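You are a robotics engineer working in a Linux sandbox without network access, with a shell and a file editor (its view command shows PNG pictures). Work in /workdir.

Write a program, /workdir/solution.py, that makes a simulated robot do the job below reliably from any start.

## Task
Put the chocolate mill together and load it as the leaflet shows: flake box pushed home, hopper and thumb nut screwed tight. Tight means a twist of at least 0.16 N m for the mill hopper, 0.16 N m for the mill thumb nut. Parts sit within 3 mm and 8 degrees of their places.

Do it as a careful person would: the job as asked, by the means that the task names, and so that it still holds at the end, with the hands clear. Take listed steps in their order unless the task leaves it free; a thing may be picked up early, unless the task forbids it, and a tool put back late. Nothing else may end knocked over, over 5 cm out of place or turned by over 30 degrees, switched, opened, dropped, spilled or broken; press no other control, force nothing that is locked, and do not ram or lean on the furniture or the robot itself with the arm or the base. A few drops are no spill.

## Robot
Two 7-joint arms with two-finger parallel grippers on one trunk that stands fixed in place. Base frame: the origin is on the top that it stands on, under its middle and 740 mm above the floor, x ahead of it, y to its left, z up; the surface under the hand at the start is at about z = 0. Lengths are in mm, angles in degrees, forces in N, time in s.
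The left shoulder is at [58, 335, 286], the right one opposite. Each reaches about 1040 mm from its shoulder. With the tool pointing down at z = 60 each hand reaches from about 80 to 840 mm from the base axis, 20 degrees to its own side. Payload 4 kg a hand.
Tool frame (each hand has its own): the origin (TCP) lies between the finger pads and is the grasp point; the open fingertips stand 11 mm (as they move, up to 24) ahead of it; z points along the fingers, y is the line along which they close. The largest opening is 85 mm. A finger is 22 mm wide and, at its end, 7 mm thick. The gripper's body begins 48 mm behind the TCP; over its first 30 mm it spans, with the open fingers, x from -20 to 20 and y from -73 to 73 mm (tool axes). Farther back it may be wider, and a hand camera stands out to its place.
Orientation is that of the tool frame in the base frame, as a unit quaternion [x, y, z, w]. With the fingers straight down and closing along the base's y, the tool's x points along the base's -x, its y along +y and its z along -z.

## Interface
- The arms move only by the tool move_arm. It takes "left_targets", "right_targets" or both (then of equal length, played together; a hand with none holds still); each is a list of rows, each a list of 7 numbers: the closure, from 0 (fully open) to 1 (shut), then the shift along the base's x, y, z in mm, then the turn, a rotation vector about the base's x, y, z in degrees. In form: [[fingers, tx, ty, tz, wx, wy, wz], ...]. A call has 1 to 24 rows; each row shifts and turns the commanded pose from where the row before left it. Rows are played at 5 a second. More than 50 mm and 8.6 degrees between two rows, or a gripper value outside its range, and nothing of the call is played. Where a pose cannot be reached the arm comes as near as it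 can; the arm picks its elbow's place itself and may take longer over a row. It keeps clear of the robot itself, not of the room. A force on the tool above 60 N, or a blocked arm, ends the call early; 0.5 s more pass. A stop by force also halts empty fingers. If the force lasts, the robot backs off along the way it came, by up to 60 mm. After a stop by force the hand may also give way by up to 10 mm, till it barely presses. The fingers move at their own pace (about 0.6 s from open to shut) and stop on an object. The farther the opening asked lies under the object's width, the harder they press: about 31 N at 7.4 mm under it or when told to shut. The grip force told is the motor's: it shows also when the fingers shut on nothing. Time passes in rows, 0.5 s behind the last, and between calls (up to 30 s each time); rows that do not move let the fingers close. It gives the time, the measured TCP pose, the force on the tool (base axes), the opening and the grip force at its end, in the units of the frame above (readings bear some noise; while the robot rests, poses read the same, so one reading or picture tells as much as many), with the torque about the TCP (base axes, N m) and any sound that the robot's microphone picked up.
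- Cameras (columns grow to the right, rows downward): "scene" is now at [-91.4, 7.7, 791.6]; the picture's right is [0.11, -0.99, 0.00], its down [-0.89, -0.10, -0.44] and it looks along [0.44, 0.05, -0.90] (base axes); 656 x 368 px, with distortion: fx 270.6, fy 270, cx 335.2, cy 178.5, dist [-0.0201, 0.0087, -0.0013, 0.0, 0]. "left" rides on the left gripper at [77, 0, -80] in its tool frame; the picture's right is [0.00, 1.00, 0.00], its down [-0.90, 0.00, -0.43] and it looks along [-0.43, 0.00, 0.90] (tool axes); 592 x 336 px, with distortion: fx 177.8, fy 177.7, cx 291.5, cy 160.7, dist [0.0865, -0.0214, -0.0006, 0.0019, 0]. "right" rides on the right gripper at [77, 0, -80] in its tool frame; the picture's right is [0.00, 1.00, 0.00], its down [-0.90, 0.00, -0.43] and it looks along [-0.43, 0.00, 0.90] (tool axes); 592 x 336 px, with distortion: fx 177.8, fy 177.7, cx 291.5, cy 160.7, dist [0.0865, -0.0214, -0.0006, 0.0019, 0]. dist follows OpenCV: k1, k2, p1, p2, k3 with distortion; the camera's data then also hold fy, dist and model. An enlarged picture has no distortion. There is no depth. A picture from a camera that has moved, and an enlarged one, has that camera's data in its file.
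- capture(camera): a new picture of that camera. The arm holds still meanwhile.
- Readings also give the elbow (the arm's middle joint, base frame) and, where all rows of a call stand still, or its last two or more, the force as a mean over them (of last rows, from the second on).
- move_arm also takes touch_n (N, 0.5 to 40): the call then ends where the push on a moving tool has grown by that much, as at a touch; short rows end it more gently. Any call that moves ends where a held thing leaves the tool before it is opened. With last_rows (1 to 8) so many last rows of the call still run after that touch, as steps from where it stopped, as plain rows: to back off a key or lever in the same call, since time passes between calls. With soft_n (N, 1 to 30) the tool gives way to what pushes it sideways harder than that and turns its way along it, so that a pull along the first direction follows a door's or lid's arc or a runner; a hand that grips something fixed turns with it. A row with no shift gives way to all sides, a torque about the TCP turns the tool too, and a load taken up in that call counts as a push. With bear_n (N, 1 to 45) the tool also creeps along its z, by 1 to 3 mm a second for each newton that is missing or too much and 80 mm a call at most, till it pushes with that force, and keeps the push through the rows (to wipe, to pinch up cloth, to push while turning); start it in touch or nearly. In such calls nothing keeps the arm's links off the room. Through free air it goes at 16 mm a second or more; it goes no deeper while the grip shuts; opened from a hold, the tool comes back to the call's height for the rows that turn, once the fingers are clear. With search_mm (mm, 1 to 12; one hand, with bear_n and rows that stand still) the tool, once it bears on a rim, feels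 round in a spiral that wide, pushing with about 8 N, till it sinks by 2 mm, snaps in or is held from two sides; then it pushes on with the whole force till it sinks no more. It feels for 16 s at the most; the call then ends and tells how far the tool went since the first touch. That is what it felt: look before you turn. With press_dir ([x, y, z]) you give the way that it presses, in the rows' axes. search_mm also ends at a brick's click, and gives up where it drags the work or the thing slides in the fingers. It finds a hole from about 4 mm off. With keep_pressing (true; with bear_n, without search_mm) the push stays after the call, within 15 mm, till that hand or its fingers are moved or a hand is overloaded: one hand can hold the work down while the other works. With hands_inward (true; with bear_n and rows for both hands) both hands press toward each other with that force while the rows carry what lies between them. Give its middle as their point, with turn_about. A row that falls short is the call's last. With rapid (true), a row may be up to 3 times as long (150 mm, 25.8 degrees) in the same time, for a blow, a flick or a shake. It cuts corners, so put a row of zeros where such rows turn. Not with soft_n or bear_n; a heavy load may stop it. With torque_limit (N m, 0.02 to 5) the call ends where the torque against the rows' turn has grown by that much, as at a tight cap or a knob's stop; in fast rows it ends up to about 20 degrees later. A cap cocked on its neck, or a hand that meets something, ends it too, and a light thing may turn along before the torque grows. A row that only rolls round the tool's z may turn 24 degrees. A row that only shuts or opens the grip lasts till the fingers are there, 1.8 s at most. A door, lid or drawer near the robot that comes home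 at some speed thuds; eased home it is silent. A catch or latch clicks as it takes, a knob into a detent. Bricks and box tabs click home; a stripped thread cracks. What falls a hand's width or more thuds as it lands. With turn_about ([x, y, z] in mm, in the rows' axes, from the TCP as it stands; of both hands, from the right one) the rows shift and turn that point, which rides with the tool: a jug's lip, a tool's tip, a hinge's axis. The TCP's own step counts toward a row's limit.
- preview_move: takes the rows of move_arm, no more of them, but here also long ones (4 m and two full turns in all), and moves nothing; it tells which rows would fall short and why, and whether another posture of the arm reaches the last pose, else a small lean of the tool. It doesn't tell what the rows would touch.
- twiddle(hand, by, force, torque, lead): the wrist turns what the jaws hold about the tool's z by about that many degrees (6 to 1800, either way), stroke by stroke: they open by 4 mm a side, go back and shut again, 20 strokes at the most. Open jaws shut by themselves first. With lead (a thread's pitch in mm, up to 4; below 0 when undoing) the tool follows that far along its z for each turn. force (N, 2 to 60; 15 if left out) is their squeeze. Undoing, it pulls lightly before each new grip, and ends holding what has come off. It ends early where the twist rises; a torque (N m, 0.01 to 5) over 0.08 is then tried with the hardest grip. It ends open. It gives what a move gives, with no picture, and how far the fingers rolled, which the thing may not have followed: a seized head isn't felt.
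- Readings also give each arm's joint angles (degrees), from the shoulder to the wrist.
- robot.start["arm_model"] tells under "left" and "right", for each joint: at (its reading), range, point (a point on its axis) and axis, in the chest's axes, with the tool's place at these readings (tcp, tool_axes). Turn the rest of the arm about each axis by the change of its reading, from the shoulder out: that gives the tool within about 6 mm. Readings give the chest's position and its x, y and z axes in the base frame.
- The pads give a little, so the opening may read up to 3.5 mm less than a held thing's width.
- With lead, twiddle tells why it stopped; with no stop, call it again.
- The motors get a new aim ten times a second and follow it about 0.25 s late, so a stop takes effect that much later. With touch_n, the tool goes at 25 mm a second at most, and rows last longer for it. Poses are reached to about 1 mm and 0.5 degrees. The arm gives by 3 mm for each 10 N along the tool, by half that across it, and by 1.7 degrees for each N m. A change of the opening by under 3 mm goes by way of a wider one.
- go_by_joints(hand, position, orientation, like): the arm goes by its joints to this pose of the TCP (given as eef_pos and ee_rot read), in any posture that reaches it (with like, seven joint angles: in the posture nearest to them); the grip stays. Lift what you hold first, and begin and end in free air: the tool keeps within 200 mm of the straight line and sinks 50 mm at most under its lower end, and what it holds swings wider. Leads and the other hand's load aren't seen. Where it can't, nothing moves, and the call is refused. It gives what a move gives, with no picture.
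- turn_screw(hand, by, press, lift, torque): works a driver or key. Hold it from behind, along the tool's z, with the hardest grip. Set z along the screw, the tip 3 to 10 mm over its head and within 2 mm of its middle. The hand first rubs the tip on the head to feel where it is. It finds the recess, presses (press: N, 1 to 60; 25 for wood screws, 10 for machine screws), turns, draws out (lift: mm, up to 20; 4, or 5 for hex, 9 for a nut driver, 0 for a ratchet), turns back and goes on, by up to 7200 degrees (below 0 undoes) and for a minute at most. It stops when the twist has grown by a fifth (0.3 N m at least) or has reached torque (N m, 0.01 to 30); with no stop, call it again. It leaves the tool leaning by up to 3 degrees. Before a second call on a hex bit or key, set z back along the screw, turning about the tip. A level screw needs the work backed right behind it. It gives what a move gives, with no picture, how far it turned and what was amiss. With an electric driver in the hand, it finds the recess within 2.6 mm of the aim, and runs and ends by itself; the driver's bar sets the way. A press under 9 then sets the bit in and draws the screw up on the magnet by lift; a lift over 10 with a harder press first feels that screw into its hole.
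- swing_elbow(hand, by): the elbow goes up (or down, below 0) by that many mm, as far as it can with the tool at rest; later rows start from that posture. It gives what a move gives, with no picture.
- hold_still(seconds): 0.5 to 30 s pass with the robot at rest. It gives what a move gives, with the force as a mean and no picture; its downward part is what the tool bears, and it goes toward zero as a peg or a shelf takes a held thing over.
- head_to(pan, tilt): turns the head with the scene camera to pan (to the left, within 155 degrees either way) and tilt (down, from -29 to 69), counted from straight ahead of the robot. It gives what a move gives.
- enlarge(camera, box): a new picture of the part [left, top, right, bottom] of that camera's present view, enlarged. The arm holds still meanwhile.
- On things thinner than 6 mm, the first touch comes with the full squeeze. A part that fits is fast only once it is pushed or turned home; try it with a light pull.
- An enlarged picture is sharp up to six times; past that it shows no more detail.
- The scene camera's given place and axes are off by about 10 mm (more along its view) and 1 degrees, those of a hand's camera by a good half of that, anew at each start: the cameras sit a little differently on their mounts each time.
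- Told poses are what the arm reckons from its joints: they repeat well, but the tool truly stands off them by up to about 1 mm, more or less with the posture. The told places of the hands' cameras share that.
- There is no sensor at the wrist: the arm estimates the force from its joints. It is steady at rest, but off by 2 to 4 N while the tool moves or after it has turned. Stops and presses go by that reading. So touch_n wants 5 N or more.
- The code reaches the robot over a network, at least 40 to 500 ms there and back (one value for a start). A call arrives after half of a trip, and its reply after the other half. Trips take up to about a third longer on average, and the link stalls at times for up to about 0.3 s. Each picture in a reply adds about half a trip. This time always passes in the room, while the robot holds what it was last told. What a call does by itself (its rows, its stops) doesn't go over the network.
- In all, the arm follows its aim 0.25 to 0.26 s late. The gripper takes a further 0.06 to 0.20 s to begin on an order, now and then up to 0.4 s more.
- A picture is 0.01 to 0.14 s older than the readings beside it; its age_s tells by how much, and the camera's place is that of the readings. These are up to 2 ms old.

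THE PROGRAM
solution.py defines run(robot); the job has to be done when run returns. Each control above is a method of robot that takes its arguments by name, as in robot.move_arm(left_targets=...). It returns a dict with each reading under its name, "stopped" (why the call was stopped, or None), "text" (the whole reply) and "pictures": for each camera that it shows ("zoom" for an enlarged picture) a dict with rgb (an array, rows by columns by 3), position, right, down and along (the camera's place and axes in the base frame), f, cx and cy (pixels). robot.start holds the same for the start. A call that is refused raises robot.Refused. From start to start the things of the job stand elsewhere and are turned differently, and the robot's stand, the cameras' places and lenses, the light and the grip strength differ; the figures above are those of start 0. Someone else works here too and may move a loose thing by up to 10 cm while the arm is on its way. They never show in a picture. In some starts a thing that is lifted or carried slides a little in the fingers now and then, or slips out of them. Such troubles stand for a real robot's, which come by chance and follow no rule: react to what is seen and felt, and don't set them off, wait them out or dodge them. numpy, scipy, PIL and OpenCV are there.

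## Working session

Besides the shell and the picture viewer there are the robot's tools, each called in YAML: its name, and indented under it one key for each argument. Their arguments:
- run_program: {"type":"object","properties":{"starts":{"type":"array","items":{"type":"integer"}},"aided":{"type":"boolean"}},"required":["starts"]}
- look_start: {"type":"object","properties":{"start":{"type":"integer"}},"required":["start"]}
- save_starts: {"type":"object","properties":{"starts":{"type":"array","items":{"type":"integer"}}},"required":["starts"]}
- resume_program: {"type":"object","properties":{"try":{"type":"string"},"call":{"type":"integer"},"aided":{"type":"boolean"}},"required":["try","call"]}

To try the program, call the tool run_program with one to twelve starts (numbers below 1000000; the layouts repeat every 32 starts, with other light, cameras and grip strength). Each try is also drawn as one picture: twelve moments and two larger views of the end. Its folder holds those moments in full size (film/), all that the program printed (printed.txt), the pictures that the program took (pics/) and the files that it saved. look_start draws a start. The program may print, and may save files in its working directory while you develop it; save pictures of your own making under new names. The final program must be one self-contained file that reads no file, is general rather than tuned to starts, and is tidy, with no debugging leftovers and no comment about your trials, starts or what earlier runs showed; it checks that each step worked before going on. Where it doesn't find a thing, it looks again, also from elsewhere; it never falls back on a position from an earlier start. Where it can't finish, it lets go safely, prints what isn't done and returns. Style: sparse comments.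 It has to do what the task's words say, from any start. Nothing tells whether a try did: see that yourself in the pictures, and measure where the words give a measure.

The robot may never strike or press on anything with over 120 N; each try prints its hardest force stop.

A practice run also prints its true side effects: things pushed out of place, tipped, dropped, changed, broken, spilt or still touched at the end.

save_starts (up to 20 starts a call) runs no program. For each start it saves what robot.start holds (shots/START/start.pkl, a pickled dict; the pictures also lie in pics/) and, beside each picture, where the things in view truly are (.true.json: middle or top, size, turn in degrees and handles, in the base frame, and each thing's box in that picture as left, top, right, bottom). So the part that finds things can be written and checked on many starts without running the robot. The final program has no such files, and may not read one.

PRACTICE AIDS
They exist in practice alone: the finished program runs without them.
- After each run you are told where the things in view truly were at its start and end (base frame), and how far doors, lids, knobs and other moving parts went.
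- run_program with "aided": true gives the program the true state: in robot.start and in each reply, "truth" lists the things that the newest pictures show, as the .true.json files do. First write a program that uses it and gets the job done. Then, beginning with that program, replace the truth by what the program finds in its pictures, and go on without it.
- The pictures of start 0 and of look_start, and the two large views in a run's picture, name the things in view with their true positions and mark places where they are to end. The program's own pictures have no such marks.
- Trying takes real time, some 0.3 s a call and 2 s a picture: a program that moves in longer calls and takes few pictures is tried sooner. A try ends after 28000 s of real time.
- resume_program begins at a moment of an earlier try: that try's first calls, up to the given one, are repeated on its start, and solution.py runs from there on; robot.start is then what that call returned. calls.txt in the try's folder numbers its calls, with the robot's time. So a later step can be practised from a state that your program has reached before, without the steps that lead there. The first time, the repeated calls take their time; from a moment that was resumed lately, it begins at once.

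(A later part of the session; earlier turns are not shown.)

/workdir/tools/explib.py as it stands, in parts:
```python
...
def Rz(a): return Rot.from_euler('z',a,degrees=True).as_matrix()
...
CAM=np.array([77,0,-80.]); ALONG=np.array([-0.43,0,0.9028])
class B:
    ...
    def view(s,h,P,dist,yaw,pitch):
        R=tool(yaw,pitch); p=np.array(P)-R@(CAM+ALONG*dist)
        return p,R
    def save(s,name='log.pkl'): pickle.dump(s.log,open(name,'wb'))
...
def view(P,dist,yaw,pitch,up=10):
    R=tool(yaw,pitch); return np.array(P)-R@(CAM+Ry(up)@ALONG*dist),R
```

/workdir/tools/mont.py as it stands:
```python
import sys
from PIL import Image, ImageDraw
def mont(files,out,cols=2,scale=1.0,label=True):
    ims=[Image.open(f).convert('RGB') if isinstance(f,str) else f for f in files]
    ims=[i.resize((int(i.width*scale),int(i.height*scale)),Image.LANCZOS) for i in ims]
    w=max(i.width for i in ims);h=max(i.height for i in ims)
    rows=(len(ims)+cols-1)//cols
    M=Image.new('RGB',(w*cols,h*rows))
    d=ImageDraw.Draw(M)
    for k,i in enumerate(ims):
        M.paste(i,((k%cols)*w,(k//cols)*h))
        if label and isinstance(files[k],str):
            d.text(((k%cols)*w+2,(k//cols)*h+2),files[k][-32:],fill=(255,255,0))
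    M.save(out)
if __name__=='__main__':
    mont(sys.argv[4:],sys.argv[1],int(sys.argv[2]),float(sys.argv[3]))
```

View /workdir/tmp/a.png

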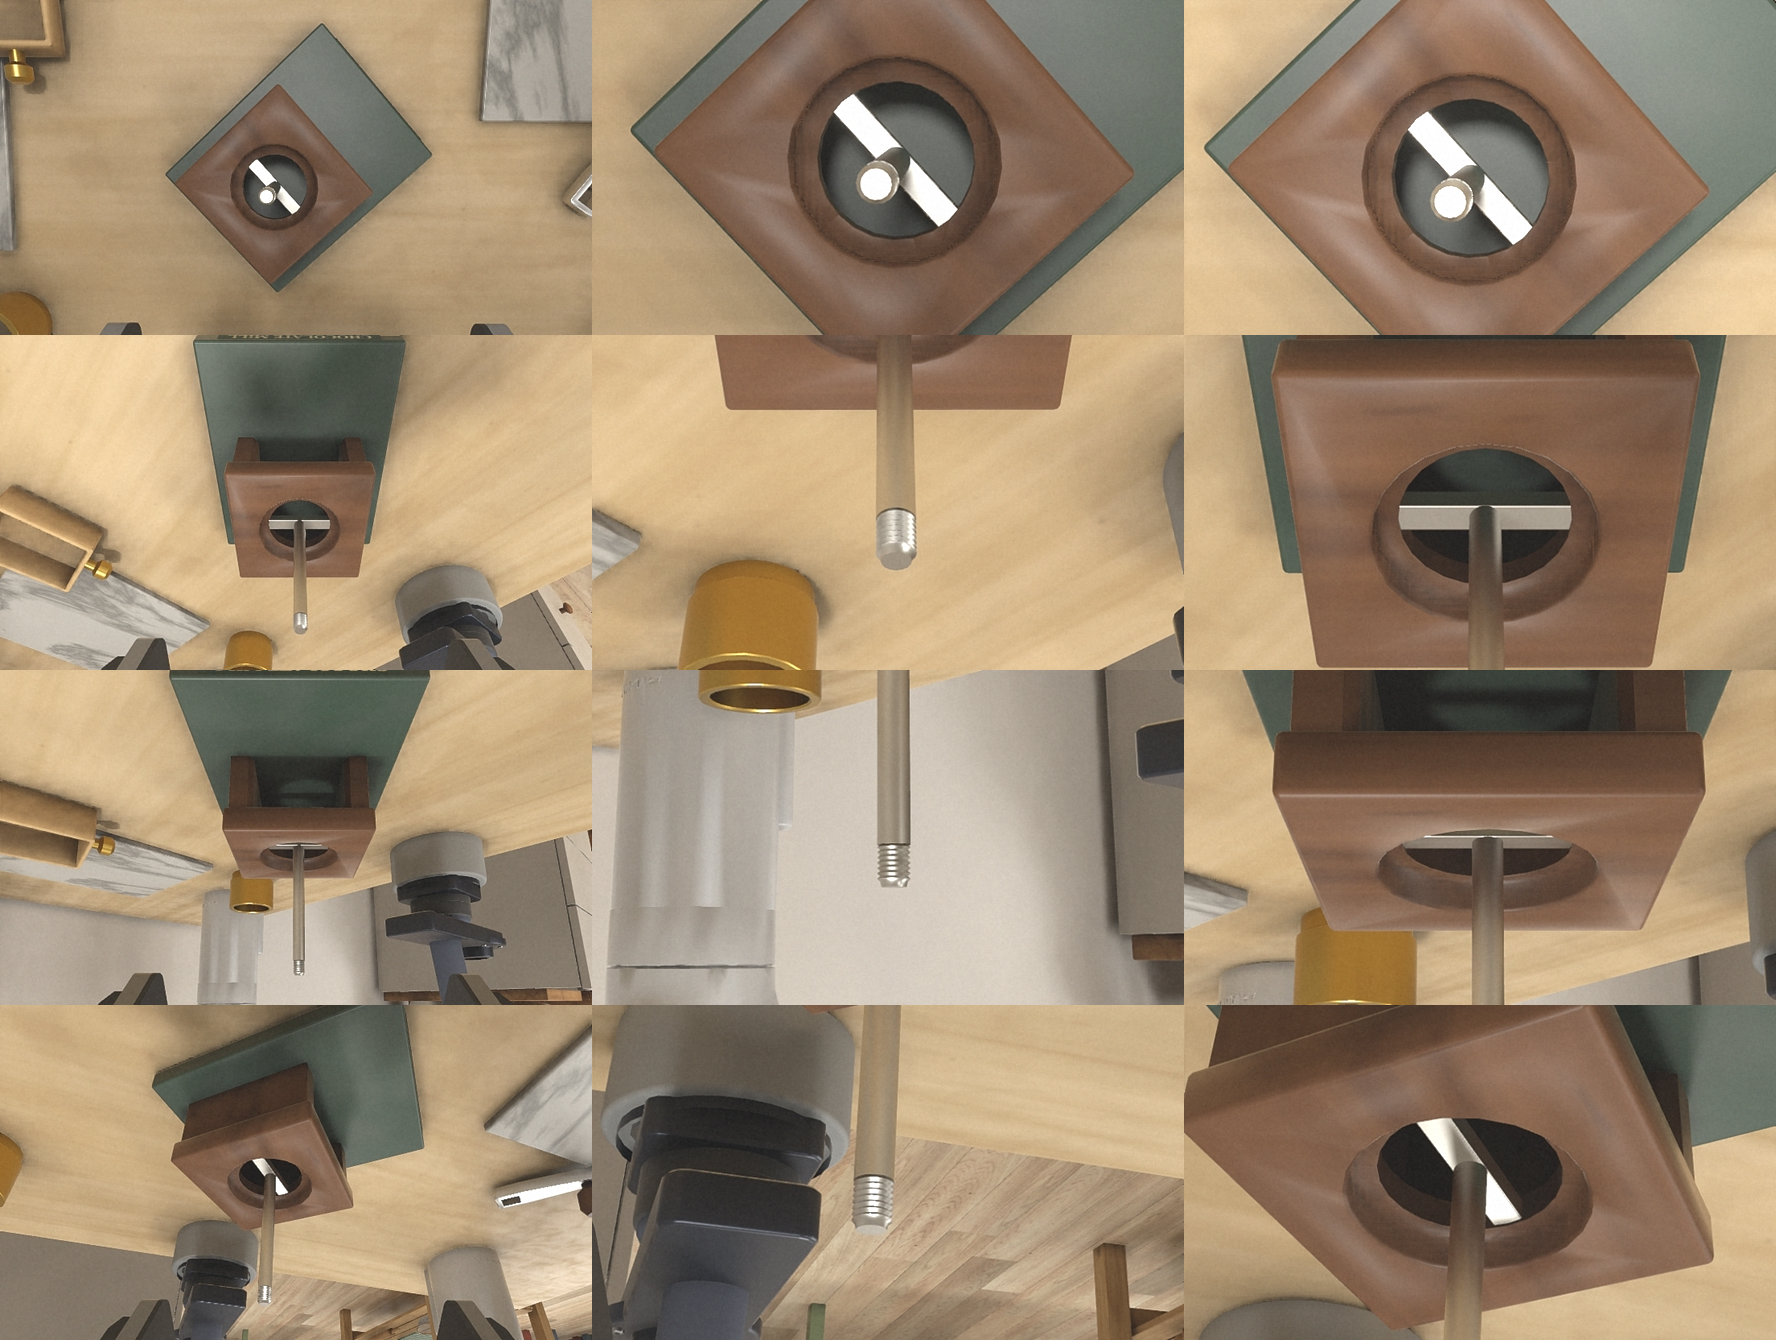

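View /workdir/tmp/b.png

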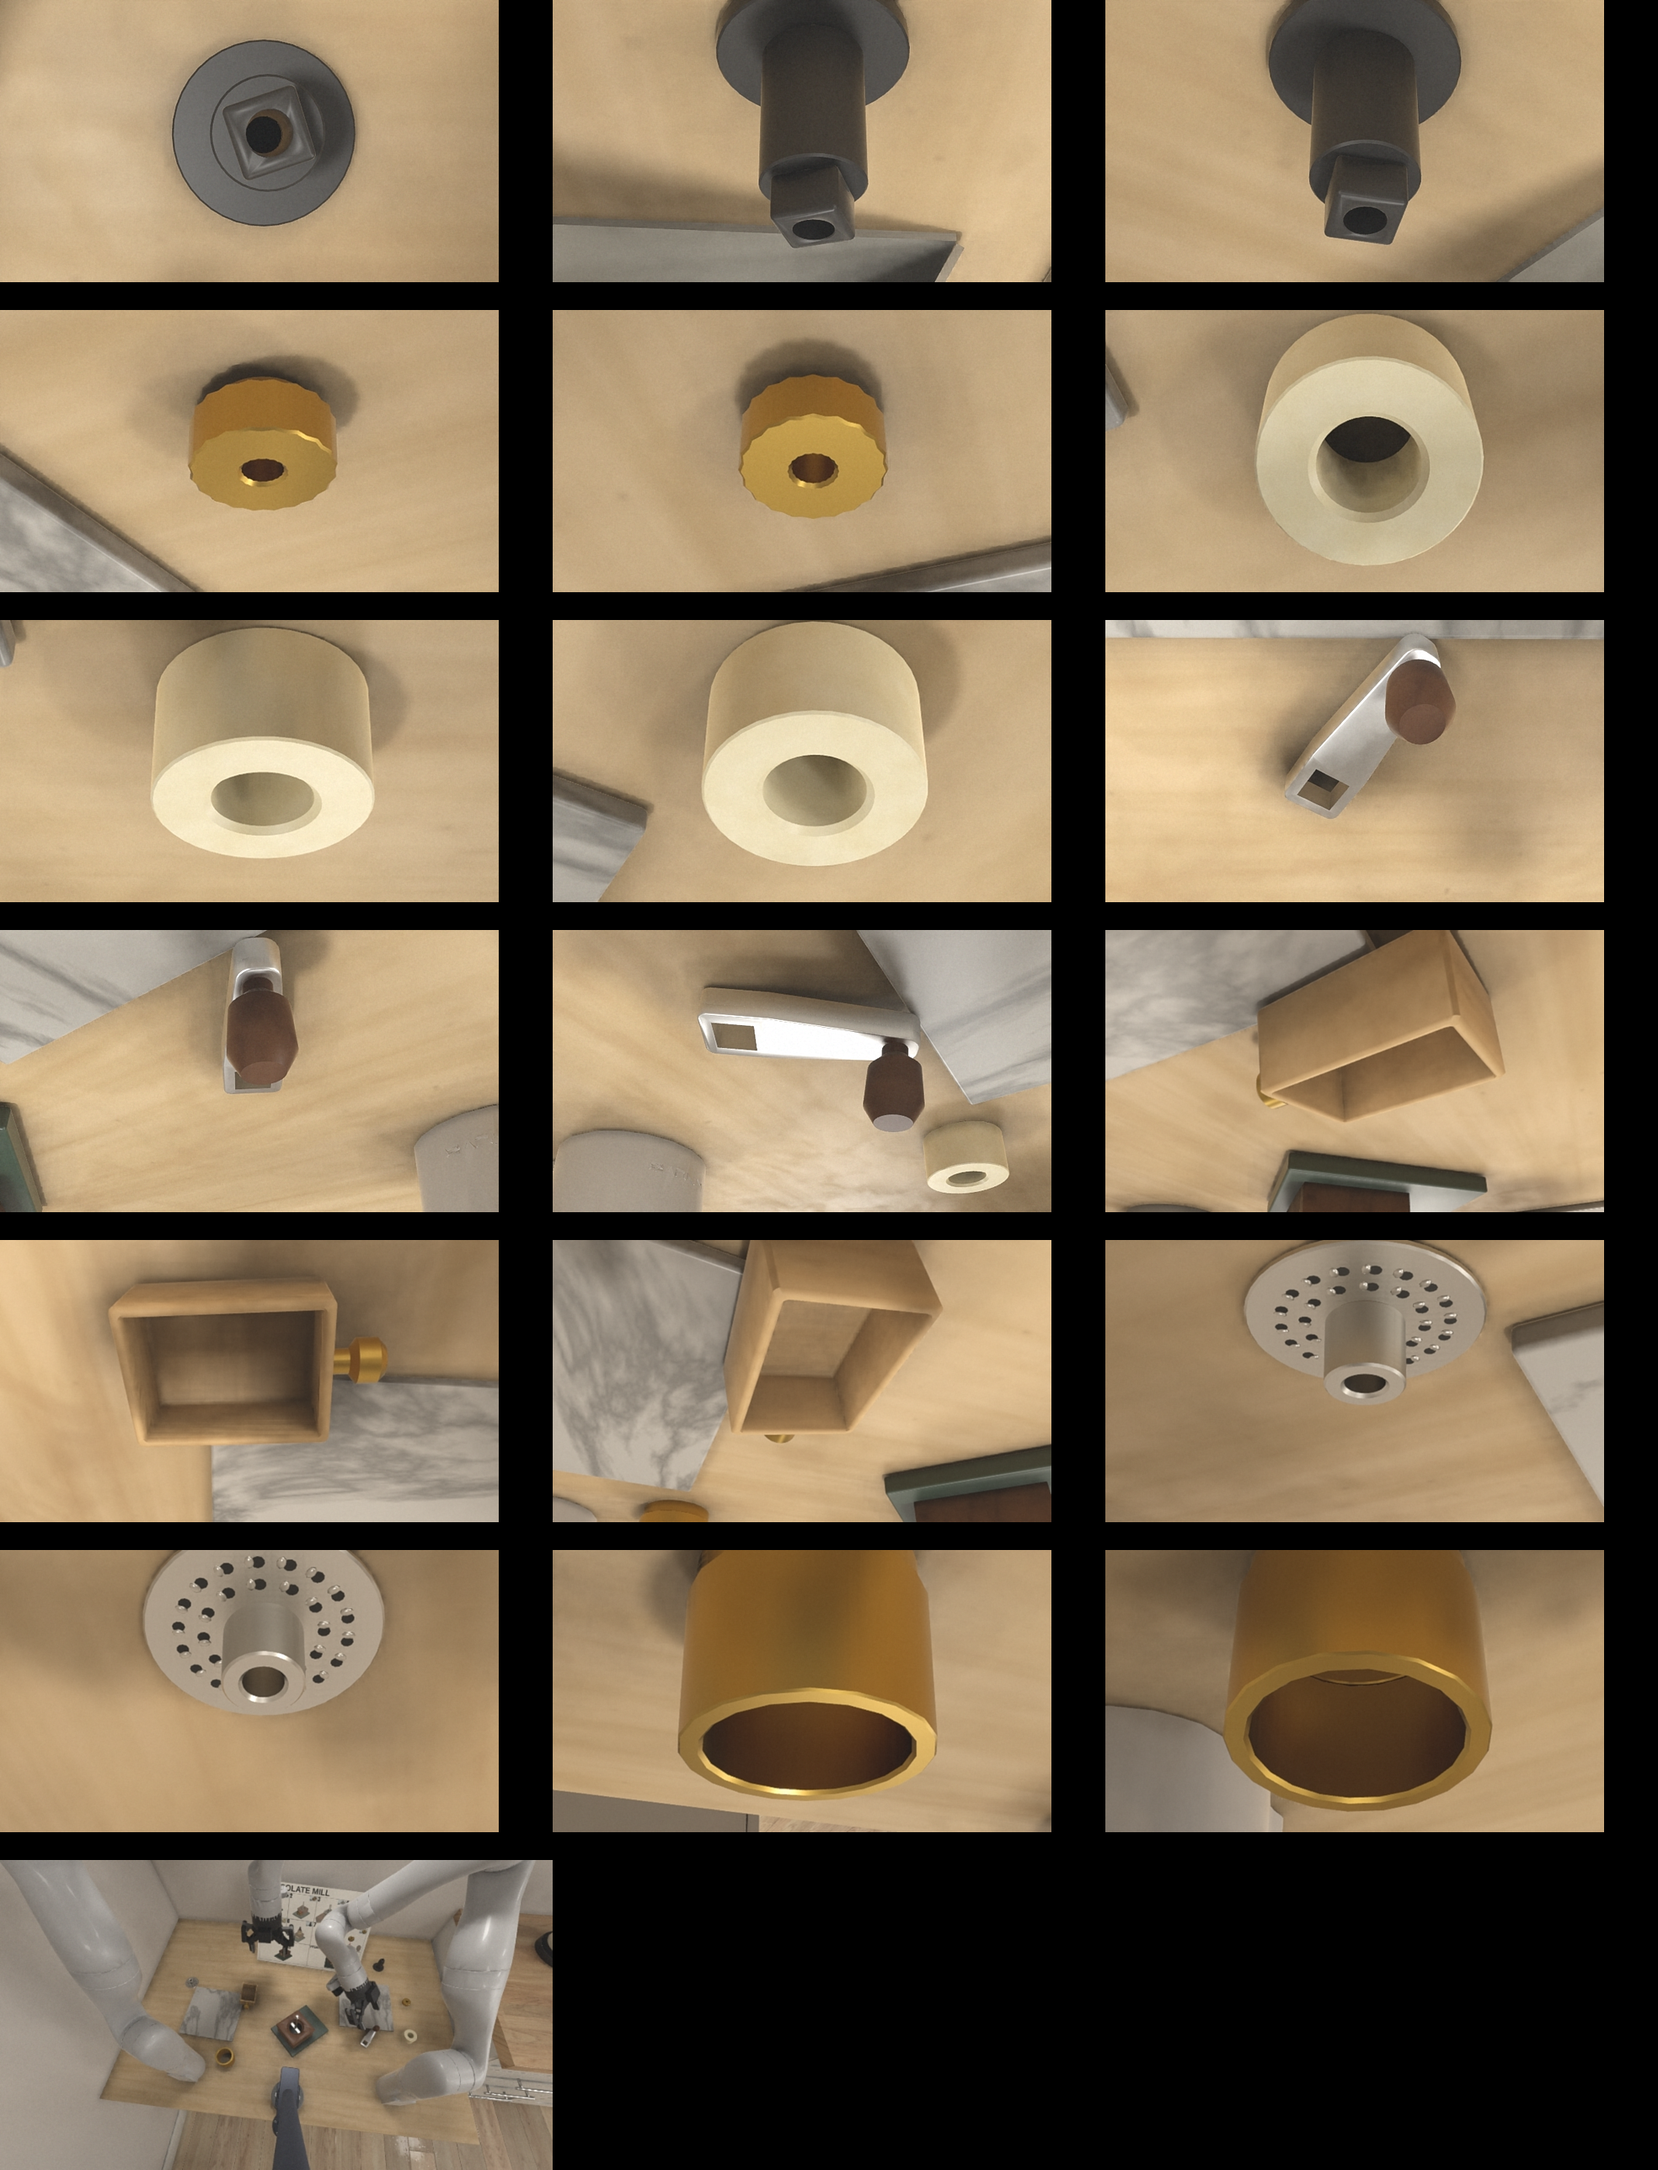

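```bash
cd /workdir && cat > tmp/t.py <<'EOF'
import pickle,numpy as np,sys
sys.path.insert(0,'tools')
from explib import *
np.set_printoptions(precision=1,suppress=True)
L=pickle.load(open('runs/004_start0/log.pkl','rb'))
def ray(i,u,v):
    p=L[i]['pic']; d=p['along']+p['right']*(u-p['cx'])/p['f']+p['down']*(v-p['cy'])/p['f']; return p['position'],d/np.linalg.norm(d)
def tri(*obs):
    A=np.zeros((3,3));b=np.zeros(3)
    for o in obs:
        c,d=ray(*o);M=np.eye(3)-np.outer(d,d);A+=M;b+=M@c
    return np.linalg.solve(A,b)
def onz(i,u,v,z):
    c,d=ray(i,u,v);return c+d*(z-c[2])/d[2]
loc=lambda P:Rz(42).T@(P-[234,-21,0])
print(L[1]['pic']['rgb'].shape)
for n,o in dict(tip=[(1,266,196),(4,301,628-335),(7,299,973-670)],fl=[(1,278,84),(4,226,472-335),(7,223,830-670)],fr=[(1,373,192),(4,374,472-335),(7,375,830-670)],rl=[(1,174,181),(4,240,577-335),(7,237,878-670)],rr=[(1,276,291),(4,360,577-335),(7,362,878-670)],
  wo=[(4,237,438-335),(7,231,757-670)],wo2=[(4,362,438-335),(7,367,757-670)],wi=[(4,253,438-335),(7,250,757-670)],wi2=[(4,347,438-335),(7,349,757-670)],w3=[(4,259,445-335),(7,257,762-670)],w4=[(4,341,445-335),(7,341,762-670)],slab=[(4,230,462-335),(7,225,811-670)],pl=[(1,322,24),(4,194,341-335),(7,170,679-670)]).items(): print(n,loc(tri(*o)))
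for i in (1,4,30):
    l=L[i];p=l['pic'];print(l['R'].T@(p['position']-l['p']),np.round(1000*l['R'].T@np.stack([p['right'],p['down'],p['along']],1)))
EOF
python3 tmp/t.py
```

```text
(335, 592, 3)
tip [ -2.   21.  149.4]
fl [ 43.8 -24.8  66.8]
fr [-47.8 -25.1  67.3]
rl [46.8 67.8 67.4]
rr [-53.3  68.9  67.3]
wo [ 41.8 -21.   14.3]
wo2 [-46.9 -21.1  14.7]
wi [ 29.9 -21.   14.4]
wi2 [-35.7 -21.   14.7]
w3 [ 26.  -15.6  14.4]
w4 [-31.5 -15.6  14.6]
slab [ 42.1 -25.5  55. ]
pl [ 61.7 -81.6  12.8]
[ 75.7   1.2 -80. ] [[  -2. -903. -430.]
 [1000.   -2.   -2.]
 [   1. -430.  903.]]
[ 76.8   1.3 -79.8] [[   0. -903. -431.]
 [1000.    1.   -0.]
 [   1. -431.  903.]]
[ 75.8  -0.4 -80.5] [[  -0. -903. -429.]
 [1000.    1.   -3.]
 [   3. -429.  903.]]
```

```bash
cd /workdir && cat > tmp/t.py <<'EOF'
import pickle,numpy as np,sys
sys.path.insert(0,'tools')
from explib import *
np.set_printoptions(precision=2,suppress=True)
L=pickle.load(open('runs/004_start0/log.pkl','rb'))
for i in (1,3,4,7,10,13,16,17,18,19,21,24,26,27,28,30,31,32):
    l=L[i];p=l['pic'];print(l['hand'],l['p'],p['position']-l['p']-l['R']@CAM)
for s in range(6):
  st=pickle.load(open(f'shots/{s}/start.pkl','rb'))
  for h in ('left','right'):
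    R0=Rot.from_quat(st[h+'_ee_rot']).as_matrix(); p=st['pictures'][h]
    print(s,h,st[h+'_eef_pos'],p['position']-st[h+'_eef_pos']-R0@CAM,R0.T@p['along'],p['cx'],p['cy'])
EOF
python3 tmp/t.py
```

```text
right [182.6 -20.2 262.8] [-1.27 -1.16 -0.37]
right [182.6 -20.2 262.8] [-1.27 -1.16 -0.47]
right [267.3 -59.1 222.6] [-1.14 -0.64 -0.11]
right [ 318.3 -113.8  175.1] [-1.52 -1.11 -0.37]
right [312.9   7.2 196.8] [-1.12 -1.43 -0.6 ]
right [234.1   9.6 247.4] [-1.39 -1.27 -0.53]
right [ 507.  -331.2  118.8] [-1.67 -0.49 -0.46]
right [ 559.  -376.6  122.6] [-1.7  -0.92 -0.71]
right [ 533.7 -345.8  128.3] [-1.6  -0.75 -0.85]
right [ 433.7 -445.8  103.8] [-1.53 -1.28 -0.56]
right [ 242.2 -408.7  119. ] [-1.35 -0.98 -0.12]
right [ 234.7 -269.8  133.3] [-1.64 -1.18 -0.74]
right [ 257.8 -232.1  122.1] [-1.15 -0.99 -0.34]
left [365.  224.2 118.7] [-0.54 -0.4   1.07]
left [341.3 173.8 128. ] [-0.3   0.66  1.44]
left [439.5 399.7  99.8] [-0.27  0.58  1.18]
left [388.6 399.  112.1] [-0.04  0.45  0.99]
left [150.9 235.9 115.1] [-0.31  0.76  1.43]
0 left [395.0, 234.4, 362.9] [-0.26  0.9   0.85] [-0.43  0.    0.9 ] 291.5 160.7
0 right [445.1, -118.8, 317.3] [-1.04 -1.01 -0.65] [-0.43  0.    0.9 ] 291.5 160.7
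1 left [432.2, 156.1, 282.6] [-0.3 -0.1  0.9] [-0.43 -0.    0.9 ] 291.5 160.7
1 right [494.7, -224.7, 314.5] [ 0.8 -0.8 -0.5] [-0.43 -0.    0.9 ] 291.5 160.7
2 left [444.9, 470.9, 287.6] [ 0.9 -0.3  1. ] [-0.43  0.    0.9 ] 291.5 160.7
2 right [377.1, 4.4, 270.3] [ 0.26  2.05 -0.85] [-0.43  0.    0.9 ] 291.5 160.7
3 left [430.2, 161.8, 264.4] [-0.3 -0.4  0.7] [-0.43  0.    0.9 ] 291.5 160.7
3 right [405.7, -218.3, 353.3] [ 1.06 -0.75 -0.65] [-0.43  0.    0.9 ] 291.5 160.7
4 left [416.7, 468.5, 286.0] [-0.6 -0.6  1.1] [-0.43  0.    0.9 ] 291.5 160.7
4 right [374.7, 39.9, 267.0] [ 2.06 -1.15 -0.75] [-0.43  0.    0.9 ] 291.5 160.7
5 left [471.9, 270.9, 351.9] [ 0.36 -0.63  0.36] [-0.43  0.    0.9 ] 291.5 160.7
5 right [448.5, -101.0, 317.2] [ 1.5  0.4 -0.4] [-0.43  0.    0.9 ] 291.5 160.7
```

```bash
mkdir -p /workdir/src && cd /workdir && cat > src/a_geom.py <<'EOF'
"""Puts the chocolate mill together in the leaflet's order.

Parts are found by matching their edges in the pictures. Lengths are in mm and
angles in degrees; a pose is a 4 x 4 matrix.
"""
import itertools

import cv2
import numpy as np
from scipy import ndimage
from scipy.spatial.transform import Rotation

X, Y, Z = np.eye(3)


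# ---------------------------------------------------------------- geometry

def pose(position=(0, 0, 0), rotation=None):
    result = np.eye(4)
    result[:3, 3] = position
    if rotation is not None:
        result[:3, :3] = rotation
    return result


def shift(x, y, z):
    return pose((x, y, z))


def turn(vector):
    return pose(rotation=cv2.Rodrigues(np.radians(np.asarray(vector, float)))[0])


def turn_vector(frame):
    return Rotation.from_matrix(frame[:3, :3]).as_rotvec(degrees=True)


def inverse(frame):
    return pose(-frame[:3, :3].T @ frame[:3, 3], frame[:3, :3].T)


def apply(frame, points):
    return np.asarray(points, float) @ frame[:3, :3].T + frame[:3, 3]


def nudged(frame, step, vector=(0, 0, 0)):
    """The frame shifted, and turned about its own origin, in the parent's axes."""
    return pose(frame[:3, 3] + step, turn(vector)[:3, :3] @ frame[:3, :3])


def length(vector):
    return np.linalg.norm(vector, axis=-1)


def unit(vector):
    return vector / np.maximum(length(vector), 1e-9)[..., None]


def heading(vector):
    return float(np.degrees(np.arctan2(vector[1], vector[0])))


def angle_between(a, b):
    return float(np.degrees(np.arccos(np.clip(unit(a) @ unit(b), -1, 1))))


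def wrapped(angle, period=360):
    return (angle + period / 2) % period - period / 2


EOF
cat > src/b_shapes.py <<'EOF'
# ---------------------------------------------------------------- shapes

class Cone:
    """A cut cone about the z of its frame; rims tells which ends show an edge."""

    def __init__(self, r0, r1, z0, z1, rims=(1, 1), frame=None, hole=False, paint=None, count=40):
        self.r, self.z, self.rims, self.hole, self.paint = (r0, r1), (z0, z1), rims, hole, paint
        self.frame = np.eye(4) if frame is None else frame
        self.back = inverse(self.frame)
        angles = np.arange(count) * 2 * np.pi / count
        self.ring = np.stack([np.cos(angles), np.sin(angles), 0 * angles], 1)
        self.slope = (r1 - r0) / (z1 - z0)
        self.steps = max(1, round((z1 - z0) / 3))

    def depth(self, points):
        x, y, z = np.moveaxis(apply(self.back, points), -1, 0)
        side = np.hypot(x, y) - self.r[0] - self.slope * (z - self.z[0])
        ends = np.maximum(self.z[0] - z, z - self.z[1])
        return np.maximum(side, ends - 0.6 * self.hole)

    def line(self, outward):
        low, high = (outward * r + Z * z for r, z in zip(self.r, self.z))
        return segment(low, high, self.steps)

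    def edges(self, eye):
        found = [(self.ring * r + Z * z, np.cross(Z, self.ring))
                 for r, z, shown in zip(self.r, self.z, self.rims) if shown]
        x, y, z = apply(self.back, eye)
        graze = (self.r[0] + self.slope * (z - self.z[0])) / max(np.hypot(x, y), 1e-6)
        if abs(graze) < 1 and not self.hole:
            for angle in np.arctan2(y, x) + np.array([-1, 1]) * np.arccos(graze):
                found.append(self.line(X * np.cos(angle) + Y * np.sin(angle)))
        return [(apply(self.frame, p), d @ self.frame[:3, :3].T) for p, d in found]

    def skin(self):
        ring = self.ring[::2]
        found = [self.line(outward)[0] for outward in ring]
        found += [ring * r * k + Z * z for r, z in zip(self.r, self.z) for k in (0.6, 0.75, 0.92, 1)]
        return apply(self.frame, np.concatenate(found))


class Prism:
    """A convex outline, given anticlockwise, drawn out along z."""

    def __init__(self, outline, z0, z1, rims=(1, 1), hole=False, paint=None, spacing=3.0, posts=True):
        self.corners = np.c_[np.array(outline, float), np.zeros(len(outline))]
        self.z, self.rims, self.hole, self.paint, self.posts = (z0, z1), rims, hole, paint, posts
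        self.sides = np.roll(self.corners, -1, 0) - self.corners
        self.normals = unit(np.cross(self.sides, Z))
        self.offsets = (self.normals * self.corners).sum(1)
        self.steps = [max(1, round(size / spacing)) for size in (*length(self.sides), z1 - z0)]

    def depth(self, points):
        side = (points @ self.normals.T - self.offsets).max(-1)
        ends = np.maximum(self.z[0] - points[..., 2], points[..., 2] - self.z[1])
        return np.maximum(side, ends - 0.6 * self.hole)

    def edges(self, eye):
        found = [segment(corner + Z * z, corner + side + Z * z, steps)
                 for z, shown in zip(self.z, self.rims) if shown
                 for corner, side, steps in zip(self.corners, self.sides, self.steps)]
        facing = self.normals @ eye > self.offsets
        for corner, outline in zip(self.corners, facing != np.roll(facing, 1)):
            if outline and self.posts and not self.hole:
                found.append(segment(corner + Z * self.z[0], corner + Z * self.z[1], self.steps[-1]))
        return found

    def skin(self):
        ring = np.concatenate([self.corners] + [segment(c, c + s, (n + 1) // 2)[0]
                                                for c, s, n in zip(self.corners, self.sides, self.steps)])
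        middle = self.corners.mean(0)
        found = [ring + Z * z for z in np.linspace(*self.z, self.steps[-1] // 2 + 2)]
        found += [middle + (ring - middle) * k + Z * z for z in self.z for k in (0.3, 0.6, 0.8, 0.92)]
        return np.concatenate(found)


def segment(start, end, steps):
    share = (np.arange(steps)[:, None] + 0.7) / (steps + 0.4)
    return start + share * (end - start), np.tile(unit(end - start), (steps, 1))


def block(x0, x1, y0, y1, z0, z1, **options):
    return Prism([(x0, y0), (x1, y0), (x1, y1), (x0, y1)], z0, z1, **options)


class Shape:
    """Solids and holes; a hole is cut from all that is listed before it."""

    def __init__(self, *pieces):
        self.pieces = pieces
        skins = [piece.skin() for piece in pieces]
        paints = np.concatenate([[piece.paint or ""] * len(skin) for piece, skin in zip(pieces, skins)])
        skin = np.concatenate(skins)
        outside = np.abs(self.depth(skin)) < 0.2
        self.skin, self.paints = skin[outside], paints[outside]
        self.low, self.high = self.skin.min(0), self.skin.max(0)
        self.middle = (self.low + self.high) / 2
        self.radius = float(length(self.skin - self.middle).max())

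    def depth(self, points):
        """About the distance from the surface; below zero inside."""
        result = np.full(points.shape[:-1], 1e3)
        for piece in self.pieces:
            own = piece.depth(points)
            result = np.maximum(result, -own) if piece.hole else np.minimum(result, own)
        return result

    def shows(self, points, eye):
        reach = np.r_[0.7, 1.5, 2.5, np.linspace(4, 1.6 * self.radius, 16)]
        rays = points[:, None] + unit(eye - points)[:, None] * reach[:, None]
        return self.depth(rays).min(1) > -0.15

    def edges(self, eye):
        """Points and directions of the edges that show from the eye."""
        found = [edge for piece in self.pieces for edge in piece.edges(eye)]
        points, directions = (np.concatenate(column) for column in zip(*found))
        keep = (np.abs(self.depth(points)) < 0.25) & self.shows(points, eye)
        return points[keep], directions[keep]


EOF
cat > src/d_view.py <<'EOF'
# ---------------------------------------------------------------- pictures

class View:
    """A picture as brightness and two colour ratios (all logarithmic), with its camera."""

    def __init__(self, picture, frame=None, hidden=None):
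        self.rgb = np.asarray(picture["rgb"])
        self.f, self.centre = float(picture["f"]), np.array([picture["cx"], picture["cy"]], float)
        self.bend = np.array(picture.get("dist", (0, 0))[:2], float)
        self.frame = camera_frame(picture) if frame is None else frame
        self.hidden = hidden
        self.size = np.array(self.rgb.shape[1::-1])
        red, green, blue = cv2.split(np.log(cv2.GaussianBlur(self.rgb.astype(np.float32), (0, 0), 0.7) + 14))
        self.tones = cv2.merge([(red + green + blue) / 3, 2 * (red - green), 1.5 * (green - blue)])

    def project(self, points):
        local = apply(inverse(self.frame), points)
        flat = local[..., :2] / np.maximum(local[..., 2:], 1)
        if self.bend.any():
            square = np.minimum((flat ** 2).sum(-1, keepdims=True), 3.5)
            flat = flat * (1 + self.bend[0] * square + self.bend[1] * square ** 2)
        return flat * self.f + self.centre

    def covers(self, points, margin=3):
        pixels = self.project(points)
        inside = ((pixels > margin) & (pixels < self.size - 1 - margin)).all(-1)
        return inside if self.hidden is None else inside & ~self.hidden(points, self.frame[:3, 3])

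    def scale(self, point):
        """Pixels for one mm at that point."""
        return self.f / max((point - self.frame[:3, 3]) @ self.frame[:3, 2], 20)

    def sample(self, pixels, image=None):
        image = self.tones if image is None else image
        flat = pixels.reshape(len(pixels), -1, 2).astype(np.float32)
        values = cv2.remap(image, flat, None, cv2.INTER_LINEAR, borderMode=cv2.BORDER_REPLICATE)
        return values.reshape(pixels.shape[:-1] + image.shape[2:])


def camera_frame(picture):
    axes = np.stack([picture[name] for name in ("right", "down", "along")], 1)
    return pose(picture["position"], Rotation.from_matrix(axes).as_matrix())


class Trace:
    """How strong the picture's edges are across each edge of a posed shape."""

    def __init__(self, shape, frame, view, reach):
        points, directions = shape.edges(apply(inverse(frame), view.frame[:3, 3]))
        points, directions = apply(frame, points), directions @ frame[:3, :3].T
        along = view.project(points + 0.1 * directions) - view.project(points)
        self.scale = view.scale(apply(frame, shape.middle))
        keep = view.covers(points) & (length(along) > 0.025 * self.scale)
        self.share = float(keep.mean())
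        self.points, along = points[keep], unit(along[keep])
        if len(self.points) < 8:
            self.points = self.points[:0]
            return
        self.pixels = view.project(self.points)
        self.across = along[:, ::-1] * (1, -1)
        self.pull = np.stack([((view.project(self.points + 0.1 * axis) - self.pixels) * self.across).sum(1)
                              for axis in (X, Y, Z)], 1) * 10 / self.scale
        stride = max(0.5, reach * self.scale / 14)
        count = int(max(reach * self.scale, 2.5) / stride) + 1
        gap = max(1, round(max(1.0, 0.22 * self.scale) / stride))
        offsets = np.arange(-count - gap, count + gap + 1) * stride
        spread = np.linspace(-1, 1, 5) * max(1.5, 1.1 * self.scale)
        grid = (self.pixels[:, None, None] + self.across[:, None, None] * offsets[:, None, None]
                + along[:, None, None] * spread[:, None])
        tones = view.sample(grid).mean(2)
        self.contrast = length(tones[:, 2 * gap:] - tones[:, :-2 * gap])
        self.offsets = offsets[gap:-gap] / self.scale
        floor = max(0.02, 2.5 * np.percentile(self.contrast, 25))
        self.weight = (self.contrast ** 2 / (self.contrast ** 2 + floor ** 2)) ** 2 * np.sqrt(
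            self.contrast / np.maximum(self.contrast.max(1, keepdims=True), 1e-6))
        peak = ndimage.maximum_filter1d(self.contrast, 2 * gap + 1, axis=1)
        self.weight *= (self.contrast / np.maximum(peak, 1e-6)) ** 4

    def match(self, moved, blur):
        """Where the nearest strong edge lies for each point, and how sure that is."""
        blur = max(blur, 0.7 / self.scale)
        weight = self.weight * np.exp(-0.5 * ((self.offsets - moved[:, None]) / blur) ** 2)
        return weight @ self.offsets / (weight.sum(1) + 1e-9), weight.max(1)


def fit(shape, frame, views, blurs=(3, 1.5, 0.7, 0.35), give=(30, 30, 30, 30, 30, 30), home=None):
    """Moves a posed shape onto the pictures' edges; gives the pose and how well it matches.

    give tells how far it may stray from home: mm along, then degrees about, the base's axes.
    """
    home = frame if home is None else home
    stiff = np.diag(1 / np.array(give, float) ** 2)
    score = 0.0
    for blur in blurs:
        traces = [t for t in (Trace(shape, frame, view, 3 * blur) for view in views) if len(t.points)]
        if not traces:
            return frame, 0.0
        slopes = [np.c_[t.pull, np.radians(np.cross(t.points - frame[:3, 3], t.pull))] for t in traces]
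        strayed = np.r_[frame[:3, 3] - home[:3, 3], turn_vector(frame @ inverse(home))]
        stacked, step = np.concatenate(slopes), np.zeros(6)
        for _ in range(6):
            aim, sure = map(np.concatenate, zip(*(t.match(s @ step, blur) for t, s in zip(traces, slopes))))
            weighted = stacked.T * sure / (8 * blur ** 2)
            step = np.linalg.solve(weighted @ stacked + stiff, weighted @ aim - stiff @ strayed)
        frame, score = nudged(frame, step[:3], step[3:]), float(sure.mean())
    return frame, score


EOF
cat > tools/dims.py <<'EOF'
import pickle,sys
sys.path.insert(0,'tools')
from mont import *
for f in ('a_geom','b_shapes','d_view'): exec(open(f'src/{f}.py').read())
np.set_printoptions(precision=2,suppress=True,linewidth=170)
MOUNT=pose((77,0,-80),Rotation.from_matrix(np.array([[0,-0.9028,-0.43],[1,0,0],[0,-0.43,0.9028]])).as_matrix())
def draw(view,items,k=1,crop=None):
    im=cv2.resize(view.rgb,None,fx=k,fy=k,interpolation=cv2.INTER_CUBIC)
    for sh,T in items:
        p,d=sh.edges(apply(inverse(T),view.frame[:3,3]))
        a=(view.project(apply(T,p-0.4*d))+0.5)*k-0.5;b=(view.project(apply(T,p+0.4*d))+0.5)*k-0.5
        for u,v in zip(a,b): cv2.line(im,tuple((u*16).astype(int).tolist()),tuple((v*16).astype(int).tolist()),(0,255,255),1,cv2.LINE_AA,4)
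    return Image.fromarray(im)
def alledges(sh,eye): return np.concatenate([e[0] for p in sh.pieces for e in p.edges(eye)])
def dimfit(make,D,free,T,logs,Xc,calib=False,told=False,blurs=(2,1.5,1,1,.7,.7,.5,.5,.35,.35,.25,.25),perview=0.0,give=None):
    D=dict(D); V=np.zeros((len(logs),3))
    for blur in blurs:
        sh=make(**D); A=[];tr=[]
        shs=[]
        for k in free:
            s2=make(**{**D,k:D[k]+0.01})
            for p,q in zip(s2.pieces,sh.pieces): p.steps=q.steps
            shs.append(s2)
        views=[]
        for i,l in enumerate(logs):
            H=camera_frame(l['pic'])@inverse(MOUNT) if told else pose(l['p'],l['R'])
            v=View(l['pic'],nudged(H,V[i])@Xc); views.append(v); t=Trace(sh,T,v,3*blur)
            eye=apply(inverse(T),v.frame[:3,3]); P0=alledges(sh,eye)
            idx=np.argmin(length(apply(T,P0)[None]-t.points[:,None]),1)
            Jd=np.stack([(((alledges(s2,eye)-P0)[idx]@T[:3,:3].T)*t.pull).sum(1)*100 for s2 in shs],1) if free else np.zeros((len(idx),0))
            Jp=np.c_[t.pull,np.radians(np.cross(t.points-T[:3,3],t.pull))]
            Jc=-np.c_[t.pull@H[:3,:3],np.radians(np.cross(t.points-v.frame[:3,3],t.pull))@H[:3,:3]]*calib
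            Jv=np.zeros((len(idx),V.size)); Jv[:,3*i:3*i+3]=-t.pull
            A.append(np.c_[Jp,Jc,Jv,Jd]);tr.append(t)
        J=np.concatenate(A);x=np.zeros(J.shape[1])
        reg=np.r_[np.full(6,0.01) if give is None else 1/np.array(give)**2,np.full(6,0.01),np.full(V.size,1/max(perview,1e-3)**2),np.full(len(free),0.3)]
        x0=np.r_[np.zeros(12),V.ravel(),np.zeros(len(free))]
        for _ in range(8):
            aim,sure=map(np.concatenate,zip(*(t.match(a@x,blur) for t,a in zip(tr,A))))
            W=J.T*sure; x=np.linalg.solve(W@J+np.diag(reg),W@aim-reg*x0)
        T=nudged(T,x[:3],x[3:6]);Xc=nudged(Xc,x[6:9],x[9:12]);V+=x[12:12+V.size].reshape(-1,3)
        for k,d in zip(free,x[12+V.size:]): D[k]+=d
    print({k:round(float(v),2) for k,v in D.items()},'\n  pos',T[:3,3],turn_vector(T),'score',round(float(sure.mean()),3),'cam',Xc[:3,3],turn_vector(Xc@inverse(MOUNT)),'V',np.abs(V).max().round(2))
    return D,T,Xc,views
EOF
cat > tmp/t.py <<'EOF'
exec(open('tools/dims.py').read())
L=pickle.load(open('runs/004_start0/log.pkl','rb'))
def base(pw,pf,pl,ph,tw,tf,tb,tz,sz,ww,wf,wr,seat,ir,sr,top,ow,bw,bz):
    return Shape(block(-ww,ww,-wf,wf,ph,sz,rims=(1,0),spacing=5),block(-ow,ow,-60,38,ph,sz,hole=True,spacing=5),block(-pw,pw,-pf,pl-pf,0,ph,spacing=5),block(-tw,tw,-tf,tb,sz,tz,spacing=4),
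      Cone(wr,wr,seat,tz,hole=True),Cone(ir,ir,sz,seat,rims=(0,1),hole=True),block(-ir,ir,-bw,bw,bz-3,bz,rims=(0,1),posts=False),Cone(sr,sr,bz,top-12,rims=(0,0)),Cone(2.6,2.6,top-12,top,rims=(0,1),count=16))
D=dict(pw=65,pf=103,pl=165,ph=14,tw=48,tf=47,tb=47,tz=68,sz=55,ww=45,wf=43,wr=27.5,seat=58,ir=21,sr=4,top=153,ow=29.5,bw=4,bz=55)
T=shift(234,-21,0)@turn(Z*42)@shift(0,20.5,0)
logs=[L[i] for i in (1,4,7,10,13)]
sh=base(**D)
ims=[]
for l in logs:
    v=View(l['pic']); T1,s=fit(sh,T,[v],blurs=(5,4,3,2,1.5,1)); print(T1[:3,3],turn_vector(T1),s)
free=[k for k in D if k not in('pw','pl')]
D,T,Xc,vs=dimfit(base,D,[],T,logs,MOUNT,True,blurs=(5,4,3,2))
D,T,Xc,vs=dimfit(base,D,free,T,logs,Xc,True)
logs=L[1:16]
dimfit(base,D,list(D),T,logs,Xc,True,told=True)
D,T,Xc,vs=dimfit(base,D,list(D),T,logs,Xc,True,blurs=(.7,.5,.5,.35,.35,.25,.25))
D,T,Xc,vs=dimfit(base,D,free,T,logs,Xc,True,blurs=(.7,.5,.5,.35,.35,.25,.25),perview=0.5)
np.save('tmp/Xr.npy',Xc)
mont([draw(vs[i],[(base(**D),T)],1.4) for i in (2,3,8,11)],'tmp/a.png',2)
EOF
python3 tmp/t.py
```

```text
[219.75  -5.93  -2.56] [-1.31 -1.43 41.87] 0.6268191803612154
[217.77  -5.14  -3.05] [-0.28 -0.46 41.56] 0.5369036008847251
[214.82  -3.19  -2.84] [ 0.83  0.46 41.7 ] 0.6152214423059325
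[219.4   -7.39  -2.12] [-0.86 -1.03 41.67] 0.5432940606094795
[219.89  -7.24  -4.83] [-1.84  0.31 41.87] 0.6137979013884816
{'pw': 65.0, 'pf': 103.0, 'pl': 165.0, 'ph': 14.0, 'tw': 48.0, 'tf': 47.0, 'tb': 47.0, 'tz': 68.0, 'sz': 55.0, 'ww': 45.0, 'wf': 43.0, 'wr': 27.5, 'seat': 58.0, 'ir': 21.0, 'sr': 4.0, 'top': 153.0, 'ow': 29.5, 'bw': 4.0, 'bz': 55.0} 
  pos [219.73  -5.25  -0.57] [-0.61 -0.3  42.52] score 0.721 cam [ 75.39  -3.72 -82.74] [-0.48  0.28 -0.62] V 0.0
{'pw': 65.0, 'pf': 105.41, 'pl': 165.0, 'ph': 11.99, 'tw': 46.94, 'tf': 47.1, 'tb': 47.45, 'tz': 66.11, 'sz': 51.08, 'ww': 43.91, 'wf': 44.22, 'wr': 28.68, 'seat': 54.86, 'ir': 22.22, 'sr': 4.04, 'top': 150.47, 'ow': 29.91, 'bw': 4.21, 'bz': 57.34} 
  pos [218.89  -3.95   2.03] [ 0.16 -0.09 42.76] score 0.461 cam [ 76.13  -4.57 -82.86] [-0.54  0.12 -0.89] V 0.0
{'pw': 67.94, 'pf': 110.43, 'pl': 172.95, 'ph': 13.06, 'tw': 49.17, 'tf': 49.16, 'tb': 49.45, 'tz': 69.8, 'sz': 54.02, 'ww': 46.02, 'wf': 46.26, 'wr': 30.07, 'seat': 58.5, 'ir': 23.11, 'sr': 4.22, 'top': 158.33, 'ow': 31.31, 'bw': 4.21, 'bz': 60.85} 
  pos [217.36  -3.78  -2.07] [ 0.07 -0.13 42.73] score 0.482 cam [ 79.42  -5.37 -94.79] [-0.59  0.2  -0.92] V 0.0
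{'pw': 66.92, 'pf': 108.85, 'pl': 170.56, 'ph': 12.58, 'tw': 48.45, 'tf': 48.47, 'tb': 48.83, 'tz': 68.41, 'sz': 52.91, 'ww': 45.35, 'wf': 45.66, 'wr': 29.64, 'seat': 57.05, 'ir': 22.79, 'sr': 4.17, 'top': 155.65, 'ow': 30.85, 'bw': 4.14, 'bz': 59.58} 
  pos [218.52  -3.43  -0.2 ] [ 0.06 -0.04 42.66] score 0.489 cam [ 78.43  -4.7  -90.82] [-0.54  0.13 -0.75] V 0.0
{'pw': 66.92, 'pf': 108.83, 'pl': 170.56, 'ph': 13.56, 'tw': 48.46, 'tf': 48.5, 'tb': 48.73, 'tz': 69.46, 'sz': 53.87, 'ww': 45.42, 'wf': 45.61, 'wr': 29.64, 'seat': 58.45, 'ir': 22.8, 'sr': 4.17, 'top': 156.77, 'ow': 30.87, 'bw': 4.14, 'bz': 60.64} 
  pos [218.49  -3.52  -0.97] [-0.01 -0.04 42.61] score 0.508 cam [ 78.37  -4.59 -91.12] [-0.52  0.13 -0.73] V 0.39
```

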